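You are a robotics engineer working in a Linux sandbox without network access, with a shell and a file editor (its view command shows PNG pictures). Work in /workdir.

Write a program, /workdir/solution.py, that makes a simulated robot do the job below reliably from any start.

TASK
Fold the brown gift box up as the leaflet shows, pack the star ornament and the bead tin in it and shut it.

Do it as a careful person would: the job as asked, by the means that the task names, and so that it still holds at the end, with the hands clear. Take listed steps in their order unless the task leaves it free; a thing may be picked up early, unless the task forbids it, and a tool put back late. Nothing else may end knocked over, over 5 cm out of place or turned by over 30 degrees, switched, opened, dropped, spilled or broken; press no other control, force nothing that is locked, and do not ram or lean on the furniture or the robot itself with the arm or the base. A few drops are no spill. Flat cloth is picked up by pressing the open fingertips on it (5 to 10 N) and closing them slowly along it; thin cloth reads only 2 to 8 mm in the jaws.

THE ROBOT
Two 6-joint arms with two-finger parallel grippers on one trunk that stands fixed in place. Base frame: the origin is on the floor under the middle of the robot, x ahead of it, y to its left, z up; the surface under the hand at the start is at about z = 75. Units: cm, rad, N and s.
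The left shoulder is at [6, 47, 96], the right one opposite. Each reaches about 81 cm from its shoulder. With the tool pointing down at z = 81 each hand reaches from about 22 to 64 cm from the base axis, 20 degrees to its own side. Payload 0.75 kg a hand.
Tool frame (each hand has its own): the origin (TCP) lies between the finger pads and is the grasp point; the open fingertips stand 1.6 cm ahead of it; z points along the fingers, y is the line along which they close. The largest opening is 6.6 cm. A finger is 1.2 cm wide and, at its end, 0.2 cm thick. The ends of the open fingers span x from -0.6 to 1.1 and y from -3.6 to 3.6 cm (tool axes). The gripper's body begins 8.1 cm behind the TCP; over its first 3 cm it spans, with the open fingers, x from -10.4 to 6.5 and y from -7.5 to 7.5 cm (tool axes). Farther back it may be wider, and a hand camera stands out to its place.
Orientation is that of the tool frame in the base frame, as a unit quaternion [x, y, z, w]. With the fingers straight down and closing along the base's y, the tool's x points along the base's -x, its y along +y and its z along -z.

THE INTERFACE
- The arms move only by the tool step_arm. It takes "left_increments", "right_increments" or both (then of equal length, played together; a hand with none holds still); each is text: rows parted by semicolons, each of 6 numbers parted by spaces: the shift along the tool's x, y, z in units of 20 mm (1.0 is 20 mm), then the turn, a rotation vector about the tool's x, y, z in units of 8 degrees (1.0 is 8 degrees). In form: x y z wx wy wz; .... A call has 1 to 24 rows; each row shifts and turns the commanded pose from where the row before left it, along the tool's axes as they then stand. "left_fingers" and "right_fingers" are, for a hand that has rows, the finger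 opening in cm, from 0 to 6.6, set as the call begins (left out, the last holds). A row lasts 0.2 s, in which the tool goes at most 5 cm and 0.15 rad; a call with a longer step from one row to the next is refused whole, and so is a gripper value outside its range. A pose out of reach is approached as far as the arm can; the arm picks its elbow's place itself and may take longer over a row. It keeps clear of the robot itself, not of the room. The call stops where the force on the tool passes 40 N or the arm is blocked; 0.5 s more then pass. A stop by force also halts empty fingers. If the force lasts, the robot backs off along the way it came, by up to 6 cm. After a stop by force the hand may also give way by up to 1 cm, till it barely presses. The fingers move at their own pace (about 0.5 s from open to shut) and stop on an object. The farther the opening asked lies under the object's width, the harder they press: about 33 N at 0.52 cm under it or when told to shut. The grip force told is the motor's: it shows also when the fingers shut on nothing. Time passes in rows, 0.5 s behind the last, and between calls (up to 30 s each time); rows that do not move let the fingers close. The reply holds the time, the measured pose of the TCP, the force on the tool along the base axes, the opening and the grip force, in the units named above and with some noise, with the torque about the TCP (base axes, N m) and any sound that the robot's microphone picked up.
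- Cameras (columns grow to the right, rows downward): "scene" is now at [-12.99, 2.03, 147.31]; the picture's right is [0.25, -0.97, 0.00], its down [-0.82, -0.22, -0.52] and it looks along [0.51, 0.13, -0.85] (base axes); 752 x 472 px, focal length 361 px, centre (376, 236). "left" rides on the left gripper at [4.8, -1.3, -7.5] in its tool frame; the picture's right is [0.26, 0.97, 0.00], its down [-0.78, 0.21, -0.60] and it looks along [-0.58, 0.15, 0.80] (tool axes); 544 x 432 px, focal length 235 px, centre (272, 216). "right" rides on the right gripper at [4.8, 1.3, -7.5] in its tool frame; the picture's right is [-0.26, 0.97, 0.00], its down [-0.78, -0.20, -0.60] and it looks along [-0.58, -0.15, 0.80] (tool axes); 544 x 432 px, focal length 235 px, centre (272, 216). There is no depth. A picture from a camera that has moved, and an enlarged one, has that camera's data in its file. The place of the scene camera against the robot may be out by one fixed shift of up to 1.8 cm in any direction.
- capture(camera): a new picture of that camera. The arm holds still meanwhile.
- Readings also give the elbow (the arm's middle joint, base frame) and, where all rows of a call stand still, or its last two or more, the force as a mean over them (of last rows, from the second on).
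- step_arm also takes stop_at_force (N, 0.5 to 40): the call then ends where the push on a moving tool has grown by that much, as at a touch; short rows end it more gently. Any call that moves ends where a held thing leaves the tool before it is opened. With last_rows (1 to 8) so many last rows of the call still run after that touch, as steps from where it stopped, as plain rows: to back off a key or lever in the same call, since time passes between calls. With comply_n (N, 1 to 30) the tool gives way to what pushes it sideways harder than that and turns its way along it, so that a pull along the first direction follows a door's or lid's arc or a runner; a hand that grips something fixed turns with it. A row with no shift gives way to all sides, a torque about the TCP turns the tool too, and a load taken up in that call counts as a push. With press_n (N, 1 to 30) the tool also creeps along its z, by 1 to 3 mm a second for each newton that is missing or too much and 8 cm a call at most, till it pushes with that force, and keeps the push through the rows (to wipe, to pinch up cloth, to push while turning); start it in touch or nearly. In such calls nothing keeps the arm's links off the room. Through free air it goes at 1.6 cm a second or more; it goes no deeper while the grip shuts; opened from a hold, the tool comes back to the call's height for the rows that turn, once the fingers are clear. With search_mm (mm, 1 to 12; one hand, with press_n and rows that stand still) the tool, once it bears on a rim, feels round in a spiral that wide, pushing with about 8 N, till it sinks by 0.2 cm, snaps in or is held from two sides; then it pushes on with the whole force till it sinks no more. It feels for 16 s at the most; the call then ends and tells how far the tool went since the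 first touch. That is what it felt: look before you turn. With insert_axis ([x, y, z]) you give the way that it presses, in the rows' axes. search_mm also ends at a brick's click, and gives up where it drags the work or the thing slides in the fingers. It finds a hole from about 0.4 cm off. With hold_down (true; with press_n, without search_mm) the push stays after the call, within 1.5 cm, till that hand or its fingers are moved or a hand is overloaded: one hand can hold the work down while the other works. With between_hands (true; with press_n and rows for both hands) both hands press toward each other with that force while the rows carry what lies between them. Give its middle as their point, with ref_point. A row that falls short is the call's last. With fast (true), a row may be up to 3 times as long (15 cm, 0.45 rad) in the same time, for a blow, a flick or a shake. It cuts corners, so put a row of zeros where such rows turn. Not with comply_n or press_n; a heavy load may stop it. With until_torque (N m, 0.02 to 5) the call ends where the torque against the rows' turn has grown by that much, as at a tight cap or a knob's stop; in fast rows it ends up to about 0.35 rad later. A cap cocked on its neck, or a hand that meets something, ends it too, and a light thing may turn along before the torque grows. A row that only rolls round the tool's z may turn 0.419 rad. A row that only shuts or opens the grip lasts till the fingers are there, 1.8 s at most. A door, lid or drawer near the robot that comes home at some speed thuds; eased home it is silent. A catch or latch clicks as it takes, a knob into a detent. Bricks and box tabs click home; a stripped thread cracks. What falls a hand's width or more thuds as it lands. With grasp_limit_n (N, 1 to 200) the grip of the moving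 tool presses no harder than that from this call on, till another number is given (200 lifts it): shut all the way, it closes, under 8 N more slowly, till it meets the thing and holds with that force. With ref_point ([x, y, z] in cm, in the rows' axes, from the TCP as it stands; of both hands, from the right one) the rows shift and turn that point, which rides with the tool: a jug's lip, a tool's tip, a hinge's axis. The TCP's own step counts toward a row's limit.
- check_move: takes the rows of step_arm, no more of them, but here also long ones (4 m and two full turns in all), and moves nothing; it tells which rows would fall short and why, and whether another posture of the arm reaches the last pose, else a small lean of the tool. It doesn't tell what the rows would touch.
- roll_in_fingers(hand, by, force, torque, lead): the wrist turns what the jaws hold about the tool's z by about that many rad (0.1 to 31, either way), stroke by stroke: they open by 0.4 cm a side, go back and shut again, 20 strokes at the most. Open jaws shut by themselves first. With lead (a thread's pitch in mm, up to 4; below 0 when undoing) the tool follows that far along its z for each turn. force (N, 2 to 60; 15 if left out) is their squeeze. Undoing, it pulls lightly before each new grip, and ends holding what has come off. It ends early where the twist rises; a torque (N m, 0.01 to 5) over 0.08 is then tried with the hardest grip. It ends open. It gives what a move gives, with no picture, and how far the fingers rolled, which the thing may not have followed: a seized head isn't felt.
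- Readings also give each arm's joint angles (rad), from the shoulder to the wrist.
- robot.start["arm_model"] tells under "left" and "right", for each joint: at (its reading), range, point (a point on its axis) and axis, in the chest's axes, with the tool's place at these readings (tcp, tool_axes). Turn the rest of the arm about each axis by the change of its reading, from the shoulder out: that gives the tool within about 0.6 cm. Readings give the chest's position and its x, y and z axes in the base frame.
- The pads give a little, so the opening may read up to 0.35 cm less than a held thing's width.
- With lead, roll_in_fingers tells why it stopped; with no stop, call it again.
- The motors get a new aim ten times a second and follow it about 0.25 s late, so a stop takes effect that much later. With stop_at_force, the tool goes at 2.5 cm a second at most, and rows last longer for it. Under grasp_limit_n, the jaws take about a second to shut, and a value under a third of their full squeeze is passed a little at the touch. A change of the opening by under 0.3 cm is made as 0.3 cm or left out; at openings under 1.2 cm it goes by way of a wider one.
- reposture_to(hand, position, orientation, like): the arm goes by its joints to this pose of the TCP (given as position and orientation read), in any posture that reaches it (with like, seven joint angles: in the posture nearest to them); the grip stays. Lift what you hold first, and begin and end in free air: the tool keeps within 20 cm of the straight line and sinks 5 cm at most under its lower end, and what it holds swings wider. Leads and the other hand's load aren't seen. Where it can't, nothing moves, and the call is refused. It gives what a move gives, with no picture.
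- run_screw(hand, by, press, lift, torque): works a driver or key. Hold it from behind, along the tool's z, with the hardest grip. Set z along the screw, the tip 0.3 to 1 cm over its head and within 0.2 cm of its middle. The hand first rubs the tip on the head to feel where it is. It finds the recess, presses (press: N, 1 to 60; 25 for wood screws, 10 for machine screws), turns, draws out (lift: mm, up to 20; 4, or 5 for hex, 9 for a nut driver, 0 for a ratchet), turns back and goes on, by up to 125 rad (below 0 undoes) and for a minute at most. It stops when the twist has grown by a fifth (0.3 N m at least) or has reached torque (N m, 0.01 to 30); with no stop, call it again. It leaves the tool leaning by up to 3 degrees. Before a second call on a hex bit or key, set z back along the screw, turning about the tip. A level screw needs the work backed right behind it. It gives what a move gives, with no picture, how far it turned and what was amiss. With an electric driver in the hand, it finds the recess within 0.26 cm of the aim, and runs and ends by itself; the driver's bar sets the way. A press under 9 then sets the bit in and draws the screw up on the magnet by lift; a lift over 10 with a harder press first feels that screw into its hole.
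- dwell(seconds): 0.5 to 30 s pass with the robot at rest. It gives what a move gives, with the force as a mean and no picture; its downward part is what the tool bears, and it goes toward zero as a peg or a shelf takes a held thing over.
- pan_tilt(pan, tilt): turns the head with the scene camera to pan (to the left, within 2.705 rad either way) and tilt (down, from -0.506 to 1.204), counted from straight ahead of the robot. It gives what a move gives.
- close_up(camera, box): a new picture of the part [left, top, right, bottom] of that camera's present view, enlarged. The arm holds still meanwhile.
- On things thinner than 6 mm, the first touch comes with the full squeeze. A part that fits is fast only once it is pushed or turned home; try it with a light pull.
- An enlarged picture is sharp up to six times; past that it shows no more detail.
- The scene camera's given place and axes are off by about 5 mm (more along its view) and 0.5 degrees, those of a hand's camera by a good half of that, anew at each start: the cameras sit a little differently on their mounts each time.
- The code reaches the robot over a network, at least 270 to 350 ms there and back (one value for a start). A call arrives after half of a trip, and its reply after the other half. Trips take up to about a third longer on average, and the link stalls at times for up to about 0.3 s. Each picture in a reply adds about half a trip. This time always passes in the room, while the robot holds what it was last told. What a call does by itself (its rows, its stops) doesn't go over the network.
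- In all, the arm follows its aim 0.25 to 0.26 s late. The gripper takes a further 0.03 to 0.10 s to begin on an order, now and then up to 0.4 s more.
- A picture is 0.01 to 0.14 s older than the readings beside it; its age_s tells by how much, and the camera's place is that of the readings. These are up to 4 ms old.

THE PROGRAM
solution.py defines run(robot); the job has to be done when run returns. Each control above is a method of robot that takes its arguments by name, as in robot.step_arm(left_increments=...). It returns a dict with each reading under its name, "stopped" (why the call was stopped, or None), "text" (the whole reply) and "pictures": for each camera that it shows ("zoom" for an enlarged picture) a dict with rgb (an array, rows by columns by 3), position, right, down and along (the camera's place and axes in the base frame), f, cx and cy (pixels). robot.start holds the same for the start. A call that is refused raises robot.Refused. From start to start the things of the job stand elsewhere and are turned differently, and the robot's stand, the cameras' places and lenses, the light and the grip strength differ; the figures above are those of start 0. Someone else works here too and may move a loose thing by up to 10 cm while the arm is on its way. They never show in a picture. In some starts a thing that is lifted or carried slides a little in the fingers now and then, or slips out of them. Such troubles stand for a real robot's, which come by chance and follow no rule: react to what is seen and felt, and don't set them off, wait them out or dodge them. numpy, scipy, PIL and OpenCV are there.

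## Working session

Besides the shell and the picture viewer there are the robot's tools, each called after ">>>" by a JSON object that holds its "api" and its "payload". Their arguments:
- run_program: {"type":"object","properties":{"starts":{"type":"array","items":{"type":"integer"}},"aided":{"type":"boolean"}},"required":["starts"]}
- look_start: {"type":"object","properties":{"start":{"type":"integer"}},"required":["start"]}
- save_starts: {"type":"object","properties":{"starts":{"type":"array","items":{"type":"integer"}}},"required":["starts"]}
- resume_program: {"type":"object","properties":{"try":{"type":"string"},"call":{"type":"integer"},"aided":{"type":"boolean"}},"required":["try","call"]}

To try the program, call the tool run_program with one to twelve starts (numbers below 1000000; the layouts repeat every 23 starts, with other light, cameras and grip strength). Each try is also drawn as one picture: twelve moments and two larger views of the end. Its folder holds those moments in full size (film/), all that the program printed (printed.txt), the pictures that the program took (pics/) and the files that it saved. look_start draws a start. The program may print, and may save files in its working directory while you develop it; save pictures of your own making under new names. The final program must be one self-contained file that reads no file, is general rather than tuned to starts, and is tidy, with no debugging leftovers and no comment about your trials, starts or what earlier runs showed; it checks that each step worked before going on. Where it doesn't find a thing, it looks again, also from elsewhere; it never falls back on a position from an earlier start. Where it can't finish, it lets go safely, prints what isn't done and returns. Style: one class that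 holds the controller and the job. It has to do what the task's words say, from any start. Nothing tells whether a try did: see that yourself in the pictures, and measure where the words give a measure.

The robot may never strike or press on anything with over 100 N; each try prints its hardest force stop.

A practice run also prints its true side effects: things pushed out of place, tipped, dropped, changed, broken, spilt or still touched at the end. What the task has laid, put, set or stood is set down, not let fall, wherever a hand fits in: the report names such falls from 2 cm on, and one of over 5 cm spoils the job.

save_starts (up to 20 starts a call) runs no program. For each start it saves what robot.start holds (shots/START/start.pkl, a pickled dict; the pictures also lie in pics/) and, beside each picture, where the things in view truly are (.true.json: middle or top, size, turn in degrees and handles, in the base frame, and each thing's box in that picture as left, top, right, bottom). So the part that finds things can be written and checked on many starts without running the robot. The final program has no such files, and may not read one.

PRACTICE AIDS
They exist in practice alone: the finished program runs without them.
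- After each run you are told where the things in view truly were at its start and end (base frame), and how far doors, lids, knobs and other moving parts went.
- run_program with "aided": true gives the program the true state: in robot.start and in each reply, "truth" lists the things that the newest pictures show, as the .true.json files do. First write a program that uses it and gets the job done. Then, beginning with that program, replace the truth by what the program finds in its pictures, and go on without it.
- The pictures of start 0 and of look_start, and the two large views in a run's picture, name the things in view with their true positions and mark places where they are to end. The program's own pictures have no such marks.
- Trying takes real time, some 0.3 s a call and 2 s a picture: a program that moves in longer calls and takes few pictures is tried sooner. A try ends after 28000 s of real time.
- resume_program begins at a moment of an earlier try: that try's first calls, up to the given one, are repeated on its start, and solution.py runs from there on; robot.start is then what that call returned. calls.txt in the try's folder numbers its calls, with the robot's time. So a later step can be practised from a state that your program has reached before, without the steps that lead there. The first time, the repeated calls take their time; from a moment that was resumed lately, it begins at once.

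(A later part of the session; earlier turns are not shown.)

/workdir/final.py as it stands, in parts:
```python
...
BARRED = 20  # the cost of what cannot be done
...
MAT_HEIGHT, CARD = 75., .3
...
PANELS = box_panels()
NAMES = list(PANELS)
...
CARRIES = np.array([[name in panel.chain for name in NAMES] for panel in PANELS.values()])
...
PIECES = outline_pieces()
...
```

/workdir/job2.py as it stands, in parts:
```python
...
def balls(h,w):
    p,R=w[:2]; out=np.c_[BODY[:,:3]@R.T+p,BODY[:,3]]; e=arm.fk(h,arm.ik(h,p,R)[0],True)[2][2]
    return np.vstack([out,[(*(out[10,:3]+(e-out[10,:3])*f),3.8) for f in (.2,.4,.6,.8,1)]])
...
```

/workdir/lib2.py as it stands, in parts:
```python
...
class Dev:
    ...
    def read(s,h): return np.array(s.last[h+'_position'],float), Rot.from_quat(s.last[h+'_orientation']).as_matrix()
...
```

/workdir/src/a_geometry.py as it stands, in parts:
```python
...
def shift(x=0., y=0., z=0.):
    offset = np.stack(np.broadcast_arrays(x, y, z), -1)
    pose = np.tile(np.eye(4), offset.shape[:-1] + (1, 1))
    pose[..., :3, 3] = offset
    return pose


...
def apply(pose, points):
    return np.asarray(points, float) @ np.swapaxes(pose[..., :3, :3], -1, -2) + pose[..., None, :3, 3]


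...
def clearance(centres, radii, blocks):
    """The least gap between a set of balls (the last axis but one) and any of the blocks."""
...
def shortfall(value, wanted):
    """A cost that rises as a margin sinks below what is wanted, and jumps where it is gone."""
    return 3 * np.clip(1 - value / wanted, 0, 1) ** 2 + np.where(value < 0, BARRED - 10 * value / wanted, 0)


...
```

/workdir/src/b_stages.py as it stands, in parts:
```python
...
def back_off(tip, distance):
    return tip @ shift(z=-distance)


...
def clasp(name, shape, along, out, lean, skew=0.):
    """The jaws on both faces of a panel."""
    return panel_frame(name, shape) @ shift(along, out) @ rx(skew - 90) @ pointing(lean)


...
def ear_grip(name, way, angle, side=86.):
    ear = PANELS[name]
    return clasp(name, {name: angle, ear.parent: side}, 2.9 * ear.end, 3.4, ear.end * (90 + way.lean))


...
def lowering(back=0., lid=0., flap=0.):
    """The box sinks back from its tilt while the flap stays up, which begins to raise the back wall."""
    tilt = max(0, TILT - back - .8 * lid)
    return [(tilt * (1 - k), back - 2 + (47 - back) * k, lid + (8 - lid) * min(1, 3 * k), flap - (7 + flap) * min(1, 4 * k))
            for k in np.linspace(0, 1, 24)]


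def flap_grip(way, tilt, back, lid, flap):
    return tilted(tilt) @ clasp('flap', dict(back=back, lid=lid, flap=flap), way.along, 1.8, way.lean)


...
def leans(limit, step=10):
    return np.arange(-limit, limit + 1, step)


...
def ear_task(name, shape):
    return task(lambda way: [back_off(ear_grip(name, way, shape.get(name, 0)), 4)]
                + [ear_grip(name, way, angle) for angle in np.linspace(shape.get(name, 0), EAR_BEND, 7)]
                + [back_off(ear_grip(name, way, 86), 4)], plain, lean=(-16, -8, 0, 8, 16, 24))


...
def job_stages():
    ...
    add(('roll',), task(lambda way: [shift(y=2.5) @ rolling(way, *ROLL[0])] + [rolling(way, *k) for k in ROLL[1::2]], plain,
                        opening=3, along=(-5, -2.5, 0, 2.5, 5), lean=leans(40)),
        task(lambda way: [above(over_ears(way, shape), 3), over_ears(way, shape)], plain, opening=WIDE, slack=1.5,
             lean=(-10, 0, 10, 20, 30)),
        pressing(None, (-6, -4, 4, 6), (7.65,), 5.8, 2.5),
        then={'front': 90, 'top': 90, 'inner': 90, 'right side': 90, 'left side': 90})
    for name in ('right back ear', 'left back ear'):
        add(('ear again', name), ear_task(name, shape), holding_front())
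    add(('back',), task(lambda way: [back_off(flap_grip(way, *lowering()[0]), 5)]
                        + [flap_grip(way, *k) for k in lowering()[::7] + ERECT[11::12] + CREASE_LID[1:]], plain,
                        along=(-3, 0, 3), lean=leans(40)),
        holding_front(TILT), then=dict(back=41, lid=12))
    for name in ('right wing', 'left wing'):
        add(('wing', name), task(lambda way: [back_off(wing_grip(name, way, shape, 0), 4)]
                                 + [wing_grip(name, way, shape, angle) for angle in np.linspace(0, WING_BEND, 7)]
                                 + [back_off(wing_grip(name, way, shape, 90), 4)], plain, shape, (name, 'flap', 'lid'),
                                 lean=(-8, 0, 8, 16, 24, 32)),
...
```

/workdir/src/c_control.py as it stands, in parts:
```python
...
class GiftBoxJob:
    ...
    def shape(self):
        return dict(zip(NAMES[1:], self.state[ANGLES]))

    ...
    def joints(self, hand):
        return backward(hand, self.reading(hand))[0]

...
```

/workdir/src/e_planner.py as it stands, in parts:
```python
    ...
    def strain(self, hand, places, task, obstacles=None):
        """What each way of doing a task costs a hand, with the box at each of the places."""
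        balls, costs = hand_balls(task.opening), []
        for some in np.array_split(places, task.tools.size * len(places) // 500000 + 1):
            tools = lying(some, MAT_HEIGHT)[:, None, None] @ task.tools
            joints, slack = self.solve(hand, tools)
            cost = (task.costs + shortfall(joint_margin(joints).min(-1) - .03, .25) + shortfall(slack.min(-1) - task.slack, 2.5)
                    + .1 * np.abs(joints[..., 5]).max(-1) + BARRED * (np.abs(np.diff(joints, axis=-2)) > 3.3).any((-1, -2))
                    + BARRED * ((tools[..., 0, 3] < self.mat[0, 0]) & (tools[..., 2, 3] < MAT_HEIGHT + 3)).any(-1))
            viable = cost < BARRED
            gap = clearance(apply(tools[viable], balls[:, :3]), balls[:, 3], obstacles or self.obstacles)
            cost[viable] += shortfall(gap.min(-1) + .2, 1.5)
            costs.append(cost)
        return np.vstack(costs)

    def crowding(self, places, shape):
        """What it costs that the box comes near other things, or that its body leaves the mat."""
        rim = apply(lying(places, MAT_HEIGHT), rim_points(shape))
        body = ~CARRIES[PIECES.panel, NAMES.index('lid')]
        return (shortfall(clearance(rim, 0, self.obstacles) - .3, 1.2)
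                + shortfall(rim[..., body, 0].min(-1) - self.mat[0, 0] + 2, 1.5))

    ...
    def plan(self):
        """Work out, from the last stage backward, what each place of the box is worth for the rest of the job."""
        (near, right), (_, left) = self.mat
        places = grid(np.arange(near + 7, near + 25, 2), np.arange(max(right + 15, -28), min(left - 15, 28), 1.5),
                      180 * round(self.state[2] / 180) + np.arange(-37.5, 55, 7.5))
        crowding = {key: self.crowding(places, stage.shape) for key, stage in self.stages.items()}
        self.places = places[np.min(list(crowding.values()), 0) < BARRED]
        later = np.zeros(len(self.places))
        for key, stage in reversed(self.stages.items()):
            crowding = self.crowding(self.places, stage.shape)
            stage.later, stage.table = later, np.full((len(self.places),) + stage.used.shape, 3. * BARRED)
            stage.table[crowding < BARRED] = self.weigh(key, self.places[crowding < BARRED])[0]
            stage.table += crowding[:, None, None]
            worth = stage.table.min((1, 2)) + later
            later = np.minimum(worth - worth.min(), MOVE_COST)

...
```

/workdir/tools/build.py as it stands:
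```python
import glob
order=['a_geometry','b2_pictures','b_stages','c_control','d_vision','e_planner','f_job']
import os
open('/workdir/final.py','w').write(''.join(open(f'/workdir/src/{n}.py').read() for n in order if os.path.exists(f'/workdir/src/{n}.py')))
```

View /workdir/m.png

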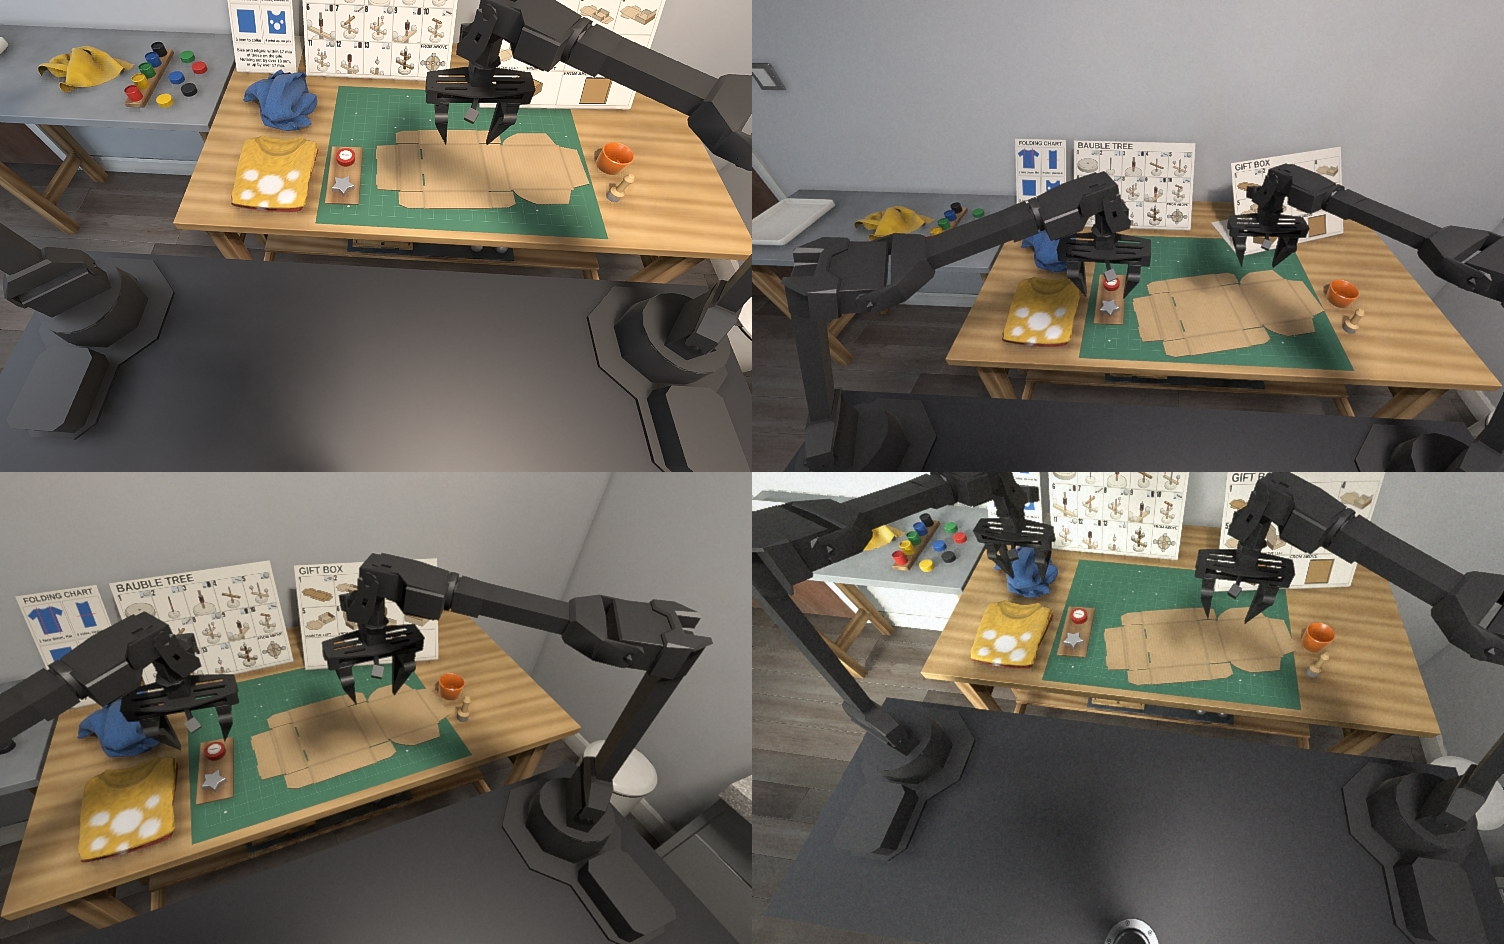

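```bash
cd /workdir && python - <<'EOF'
p='src/b_stages.py'; s=open(p).read()
s=s.replace('''    ear = PANELS[name]
    return clasp(name, {name: angle, ear.parent: side}, 2.9 * ear.end, 3.4, ear.end * (90 + way.lean))
''','''    """The jaws come down on an ear as if its side stood nearly upright, which it then will."""
    ear = PANELS[name]
    tip, upright = (clasp(name, {name: angle, ear.parent: slope}, 2.9 * ear.end, 3.4, ear.end * (90 + way.lean))
                    for slope in (side, max(side, 86)))
    return shift(*(tip - upright)[..., :3, 3].T) @ upright
''')
s=s.replace('''[back_off(ear_grip(name, way, shape.get(name, 0)), 4)]''','''[back_off(ear_grip(name, way, shape.get(name, 0), 78), 4.6)]''')
s=s.replace("lean=(-16, -8, 0, 8, 16, 24))","lean=leans(24, 6))")
s=s.replace("back_off(flap_grip(way, *lowering()[0]), 5)","back_off(flap_grip(way, *lowering()[0]), 7)")
open(p,'w').write(s)
p='src/e_planner.py'; s=open(p).read()
s=s.replace('''                    + .1 * np.abs(joints[..., 5]).max(-1) + BARRED * (np.abs(np.diff(joints, axis=-2)) > 3.3).any((-1, -2))
                    + BARRED * ((tools[..., 0, 3] < self.mat[0, 0]) & (tools[..., 2, 3] < MAT_HEIGHT + 3)).any(-1))
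            viable = cost < BARRED
            gap = clearance(apply(tools[viable], balls[:, :3]), balls[:, 3], obstacles or self.obstacles)
            cost[viable] += shortfall(gap.min(-1) + .2, 1.5)
''','''                    + .1 * np.abs(joints[..., 5]).max(-1) + BARRED * (np.abs(np.diff(joints, axis=-2)) > 3.3).any((-1, -2)))
            viable = cost < BARRED
            centres = apply(tools[viable], balls[:, :3])
            off_mat = ((centres[..., -2:, 0] < self.mat[0, 0] + 1) & (centres[..., -2:, 2] < MAT_HEIGHT + 1.3)).any((-1, -2))
            cost[viable] += shortfall(clearance(centres, balls[:, 3], obstacles or self.obstacles).min(-1) + .2, 1.5) + BARRED * off_mat
''')
s=s.replace('''or that its body leaves the mat."""''','''or that its base leaves the mat."""''')
s=s.replace('''        body = ~CARRIES[PIECES.panel, NAMES.index('lid')]
''','')
s=s.replace("shortfall(rim[..., body, 0].min(-1) - self.mat[0, 0] + 2, 1.5)","shortfall(rim[..., PIECES.panel == 0, 0].min(-1) - self.mat[0, 0] + 3.5, 3.5)")
s=s.replace("np.arange(near + 7, near + 25, 2)","np.arange(near + 6, near + 23, 2)")
open(p,'w').write(s)
EOF
python tools/build.py; (V=1 python tools/dry.py 1 15 6 > /tmp/dryA.txt 2>&1 &) ; V=1 python tools/dry.py 16 8 2 > /tmp/dryB.txt 2>&1; sleep 5; grep -hv "^   " /tmp/dryA.txt /tmp/dryB.txt | cut -c1-250;  grep -h -A38 "start 16" /tmp/dryB.txt | cut -c1-200
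```

```text
start 1
 plan 25s 1643 mat [ 33.  -47.5  79.   16.5] box [ 50.9 -16.5   4. ]
Trying to fold the back up: the right arm cannot reach that far.
The box is folded, packed and shut.
 robot time 985 calls 354 pics 141 real 42 hauls 9 worst [(3.5, ('back',)), (3.0, ('ear', 'left front ear')), (2.5, ('roll',)), (1.5, ('push',)), (1.5, ('ear', 'right front ear'))]
start 15
 plan 28s 1551 mat [ 34.  -50.5  81.   14.5] box [ 48.1 -17.   12. ]
The box is folded, packed and shut.
 robot time 991 calls 360 pics 141 real 45 hauls 9 worst [(3.5, ('back',)), (3.1, ('ear', 'left front ear')), (2.5, ('roll',)), (2.3, ('seat', 'bead tin')), (2.0, ('ear', 'right front ear'))]
start 6
 plan 37s 2067 mat [ 30.5 -35.5  76.5  28.5] box [48.7 -2.9 13. ]
The box is folded, packed and shut.
 robot time 964 calls 344 pics 133 real 54 hauls 7 worst [(2.4, ('curl',)), (2.4, ('back',)), (2.1, ('pinch', 'right side')), (2.0, ('pinch', 'right side')), (2.0, ('pinch', 'right side'))]
start 16
 plan 32s 1944 mat [ 33.  -45.5  80.   19. ] box [ 50.5 -13.9   2. ]
Trying to fold the back up: the right arm cannot reach that far.
The box is folded, packed and shut.
 robot time 976 calls 349 pics 141 real 51 hauls 9 worst [(3.8, ('back',)), (1.8, ('roll',)), (1.6, ('push',)), (1.3, ('ear', 'right front ear')), (1.2, ('pinch', 'right side'))]
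start 8
 plan 39s 2141 mat [ 28.  -37.5  75.5  28.5] box [48.7 -3.2 -1. ]
The box is folded, packed and shut.
 robot time 914 calls 327 pics 125 real 50 hauls 5 worst [(2.3, ('back',)), (1.8, ('pinch', 'right side')), (1.8, ('pinch', 'right side')), (1.8, ('pinch', 'right side')), (1.7, ('pinch', 'inner'))]
start 2
 plan 34s 1933 mat [ 28.5 -47.   76.5  19. ] box [ 44.9 -12.9  10. ]
The box is folded, packed and shut.
 robot time 950 calls 339 pics 133 real 48 hauls 7 worst [(2.8, ('back',)), (1.7, ('ear', 'right front ear')), (1.6, ('ear', 'left front ear')), (1.5, ('roll',)), (1.5, ('push',))]
start 16
 plan 32s 1944 mat [ 33.  -45.5  80.   19. ] box [ 50.5 -13.9   2. ]
   ('pinch', 'right side') [ 50.5 -13.9   2. ] cost 1.1 best 0.1 ['right -6.0 -7.5 0.0']
   ('pinch', 'right side') [ 50.5 -13.9   2. ] cost 1.1 best 0.1 ['right -6.0 -7.5 0.0']
   ('pinch', 'right side') [ 50.5 -13.9   2. ] cost 1.2 best 0.1 ['right -6.0 0.0 0.0']
   haul right [ 50.5 -13.9   2. ] -> [ 43. -13. -15.]
   haul right [ 43. -13. -15.] -> [ 43. -13. -15.]
   ('pinch', 'left side') [ 43. -13. -15.] cost 0.3 best 0.1 ['right 3.0 0.0 180.0']
   ('pinch', 'left side') [ 43. -13. -15.] cost 0.3 best 0.1 ['right 3.0 0.0 180.0']
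   ('pinch', 'left side') [ 43. -13. -15.] cost 0.5 best 0.1 ['right 0.0 0.0 180.0']
   haul right [ 43. -13. -15.] -> [ 43. -13. -15.]
   haul right [ 43. -13. -15.] -> [ 43. -13. -15.]
   ('ear', 'right back ear') [ 43. -13. -15.] cost 0.6 best 0.4 ['right 0.0 180.0', 'left -4.0 17.0 4.0 135.0 135.0 180.0']
   ('ear', 'left back ear') [ 43. -13. -15.] cost 0.5 best 0.4 ['right 0.0 180.0', 'left -4.0 17.0 4.0 135.0 135.0 180.0']
   haul right [ 43. -13. -15.] -> [ 43.  -13.   22.5]
   ('pinch', 'inner') [ 43.  -13.   22.5] cost 0.5 best 0.1 ['right -1.2 -7.5 0.0']
   ('pinch', 'inner') [ 43.  -13.   22.5] cost 0.5 best 0.1 ['right -1.2 -7.5 0.0']
   haul right [ 43.  -13.   22.5] -> [43. -7. 45.]
   ('ear', 'right front ear') [43. -7. 45.] cost 1.3 best 0.8 ['right 6.0 0.0', 'left 4.0 11.0 20.0 45.0 0.0 0.0']
   ('ear', 'left front ear') [43. -7. 45.] cost 0.9 best 1.0 ['left 6.0 0.0', 'right -4.0 -15.0 4.0 90.0 0.0 0.0']
   haul right [43. -7. 45.] -> [ 47.  -11.5  30. ]
   ('curl',) [ 47.  -11.5  30. ] cost 1.1 best 0.6 ['left 0.0 -24.0 180.0']
   haul left [ 47.  -11.5  30. ] -> [ 43. -10. -15.]
   ('push',) [ 43. -10. -15.] cost 1.6 best 0.5 ['left 0.0 0.0 0.0', 'right 0.0 -4.0 4.0 315.0 45.0 0.0']
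   haul right [ 43. -10. -15.] -> [41.  -2.5  0. ]
   ('roll',) [41.  -2.5  0. ] cost 1.8 best 1.8 ['left 2.5 0.0 0.0', 'right 0.0 180.0', 'right -6.0 7.65 20.0 225.0 135.0 0.0']
   ('back',) [41.  -2.5  0. ] cost 3.8 best 2.0 ['right 0.0 40.0 0.0', 'left 4.0 0.0 0.0']
Trying to fold the back up: the right arm cannot reach that far.
   ('wing', 'right wing') [41.  -2.5  0. ] cost 0.3 best 0.3 ['right 0.0 180.0', 'left 0.0 0.0 0.0']
   ('wing', 'left wing') [41.  -2.5  0. ] cost 0.7 best 0.3 ['right 0.0 180.0', 'left 0.0 0.0 0.0']
   ('flap',) [41.  -2.5  0. ] cost 0.5 best 0.4 ['right 0.0 0.0 180.0', 'left 0.0 0.0 0.0']
   ('seat', 'star ornament') [41.  -2.5  0. ] cost 0.5 best 0.0 ['left 0.0 -10.0 330.0 0.0']
   ('seat', 'bead tin') [41.  -2.5  0. ] cost 0.9 best 0.0 ['left 0.0 -20.0 300.0 0.0']
   ('shut',) [41.  -2.5  0. ] cost 0.2 best 0.2 ['right 0.0 0.0', 'left 0.0 0.0 0.0', 'left 0.0 0.0']
The box is folded, packed and shut.
 robot time 976 calls 349 pics 141 real 51 hauls 9 worst [(3.8, ('back',)), (1.8, ('roll',)), (1.6, ('push',)), (1.3, ('ear', 'right front ear')), (1.2, ('pinch', 'right side'))]
start 8
 plan 39s 2141 mat [ 28.  -37.5  75.5  28.5] box [48.7 -3.2 -1. ]
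   ('pinch', 'right side') [48.7 -3.2 -1. ] cost 1.8 best 0.1 ['right -6.0 -22.5 180.0']
```

>>> {"api": "run_program", "payload": {"starts": [0], "aided": true}}

```text
start 0: the program ran to its end; ended at 18 s after 10 calls; force stops 0; side effects: none; picture: runs/057_start0/film.png
truly, at the start (base frame, cm): brown gift box middle [42.7, -3.7, 75.1], turned 168.0 degrees; star ornament middle [35.1, 19.8, 76.4], turned -58.0 degrees; brown gift box inside top [42.7, -3.9, 75.3], turned 168.0 degrees; bead tin middle [43.7, 23.2, 76.4], turned -68.0 degrees; brown gift box right back ear middle [30.6, -12.1, 75.1], turned to 0.0 degrees (shut 90.0, open 0.0); ornament board middle [39.5, 21.5, 75.3], turned -68.0 degrees; brown gift box right side middle [32.7, -1.6, 75.1], turned to -0.0 degrees (shut 90.0, open 0.0); brown gift box right front ear middle [35.0, 8.9, 75.1], turned to -0.0 degrees (shut 90.0, open 0.0); brown gift box back wall middle [40.5, -14.2, 75.1], turned to -0.0 degrees (shut 90.0, open 0.0); brown gift box inner wall middle [46.1, 12.4, 75.1], turned to 0.0 degrees (shut 90.0, open 0.0); brown gift box right lid wing middle [29.4, -22.6, 75.1], turned to 0.0 degrees (shut 90.0, open 0.0); brown gift box wall top middle [45.5, 9.6, 75.1], turned to -0.0 degrees (shut 90.0, open 0.0); brown gift box front wall middle [44.9, 6.8, 75.1], turned to -0.0 degrees (shut 90.0, open 0.0); folded yellow t-shirt middle [40.0, 41.5, 78.1], turned -89.0 degrees; brown gift box lid middle [38.4, -24.2, 75.1], turned to 0.0 degrees (shut 90.0, open 0.0); folded red t-shirt middle [41.0, 41.9, 76.0], turned -91.0 degrees
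truly, at the end (base frame, cm): brown gift box middle [42.7, -3.7, 75.1], turned 168.0 degrees; star ornament middle [35.1, 19.8, 76.4], turned -58.0 degrees; brown gift box inside top [42.7, -3.9, 75.3], turned 168.0 degrees; bead tin middle [43.7, 23.2, 76.4], turned -68.0 degrees; paint dabber middle [39.0, -39.5, 78.9], turned 90.0 degrees; folded yellow t-shirt middle [40.0, 41.5, 78.1], turned -89.0 degrees; folded red t-shirt middle [41.0, 41.9, 76.0], turned -91.0 degrees; brown gift box lid flap middle [36.4, -33.7, 75.1], turned to 0.0 degrees (shut 90.0, open 0.0); brown gift box right lid wing middle [29.4, -22.6, 75.1], turned to 0.0 degrees (shut 90.0, open 0.0); orange beaker middle [49.0, -41.0, 77.3], turned 90.0 degrees; brown gift box lid middle [38.4, -24.2, 75.1], turned to 0.0 degrees (shut 90.0, open 0.0); ornament board middle [39.5, 21.5, 75.3], turned -68.0 degrees; brown gift box left lid wing middle [47.3, -26.4, 75.1], turned to 0.0 degrees (shut 90.0, open 0.0); brown gift box right back ear middle [30.6, -12.1, 75.1], turned to 0.0 degrees (shut 90.0, open 0.0); brown gift box back wall middle [40.5, -14.2, 75.1], turned to -0.0 degrees (shut 90.0, open 0.0); brown gift box right front ear middle [35.0, 8.9, 75.1], turned to -0.0 degrees (shut 90.0, open 0.0)
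truly, parts that move: brown gift box right back ear turns from 90 (shut) to 0 (open) degrees: 0 at the start, 0 to 0 on the way, 0 at the end; brown gift box right side turns from 90 (shut) to 0 (open) degrees: -0 at the start, -0 to -0 on the way, -0 at the end; brown gift box right front ear turns from 90 (shut) to 0 (open) degrees: -0 at the start, -0 to -0 on the way, -0 at the end; brown gift box back wall turns from 90 (shut) to 0 (open) degrees: -0 at the start, -0 to -0 on the way, -0 at the end; brown gift box inner wall turns from 90 (shut) to 0 (open) degrees: 0 at the start, 0 to 0 on the way, 0 at the end; brown gift box right lid wing turns from 90 (shut) to 0 (open) degrees: 0 at the start, 0 to 0 on the way, 0 at the end; brown gift box wall top turns from 90 (shut) to 0 (open) degrees: -0 at the start, -0 to -0 on the way, -0 at the end; brown gift box front wall turns from 90 (shut) to 0 (open) degrees: -0 at the start, -0 to -0 on the way, -0 at the end
Stopped: the flat box is not to be seen.
Not done: fold the right side up; fold the left side up; fold the right back ear in; fold the left back ear in; loosen the inner wall; fold the right front ear in; fold the left front ear in; fold the front up and roll it in; fold the right back ear clear of the back; fold the left back ear clear of the back; fold the back up; fold the right wing in; fold the left wing in; fold the flap in; pack the star ornament; pack the bead tin; shut the lid
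[10 18s] END real 8
```

```bash
cd /workdir && ls && ls src tools runs | head -120 && wc -l src/*.py && ls runs/057_start0 runs/057_start0/pics
```

```text
__pycache__
arm.py
box.py
dev.py
devrun.py
final.py
job.py
job2.py
job3.py
job4.py
job5.py
job6.py
job7.py
kin.py
lib.py
lib2.py
m.png
m2.png
old
pics
prim.py
runs
shots
solution.py
src
start0
tools
vk.py
runs:
003_start0
004_start0
005_start0
006_start0
007_start0
008_start0
009_start0
010_start0
011_start0
012_start0
013_start0
014_start0
015_start0
015_start124
015_start249
016_start0
016_start20
017_start0
018_start0
019_start0
020_start0
021_start0
022_start0
023_start0
024_start0
025_start0
026_start0
027_start0
028_start0
029_start0
030_start0
031_start0
032_start0
033_start0
034_start0
035_start0
036_start0
037_start0
038_start0
039_start0
040_start0
041_start0
042_start0
043_start0
044_start0
045_start0
046_start0
047_start0
048_start0
049_start0
050_start0
051_start0
052_start0
053_start0
054_start0
055_start0
056_start0
057_start0

src:
a_geometry.py
b2_pictures.py
b_stages.py
c_control.py
d_vision.py
e_planner.py
f_job.py

tools:
__pycache__
build.py
dry.py
geo.py
lay.py
mk.py
mock.py
mont.py
out.sh
ov.py
rect.py
tips.py
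top.py
  284 src/a_geometry.py
  106 src/b2_pictures.py
  320 src/b_stages.py
  252 src/c_control.py
  247 src/d_vision.py
  124 src/e_planner.py
  411 src/f_job.py
 1744 total
runs/057_start0:
calls.txt
film
film.png
pics
printed.txt
solution.py

runs/057_start0/pics:
000_left.json
000_left.png
000_right.json
000_right.png
000_scene.json
000_scene.png
005_scene.json
005_scene.png
007_scene.json
007_scene.png
009_scene.json
009_scene.png
011_scene.json
011_scene.png
```

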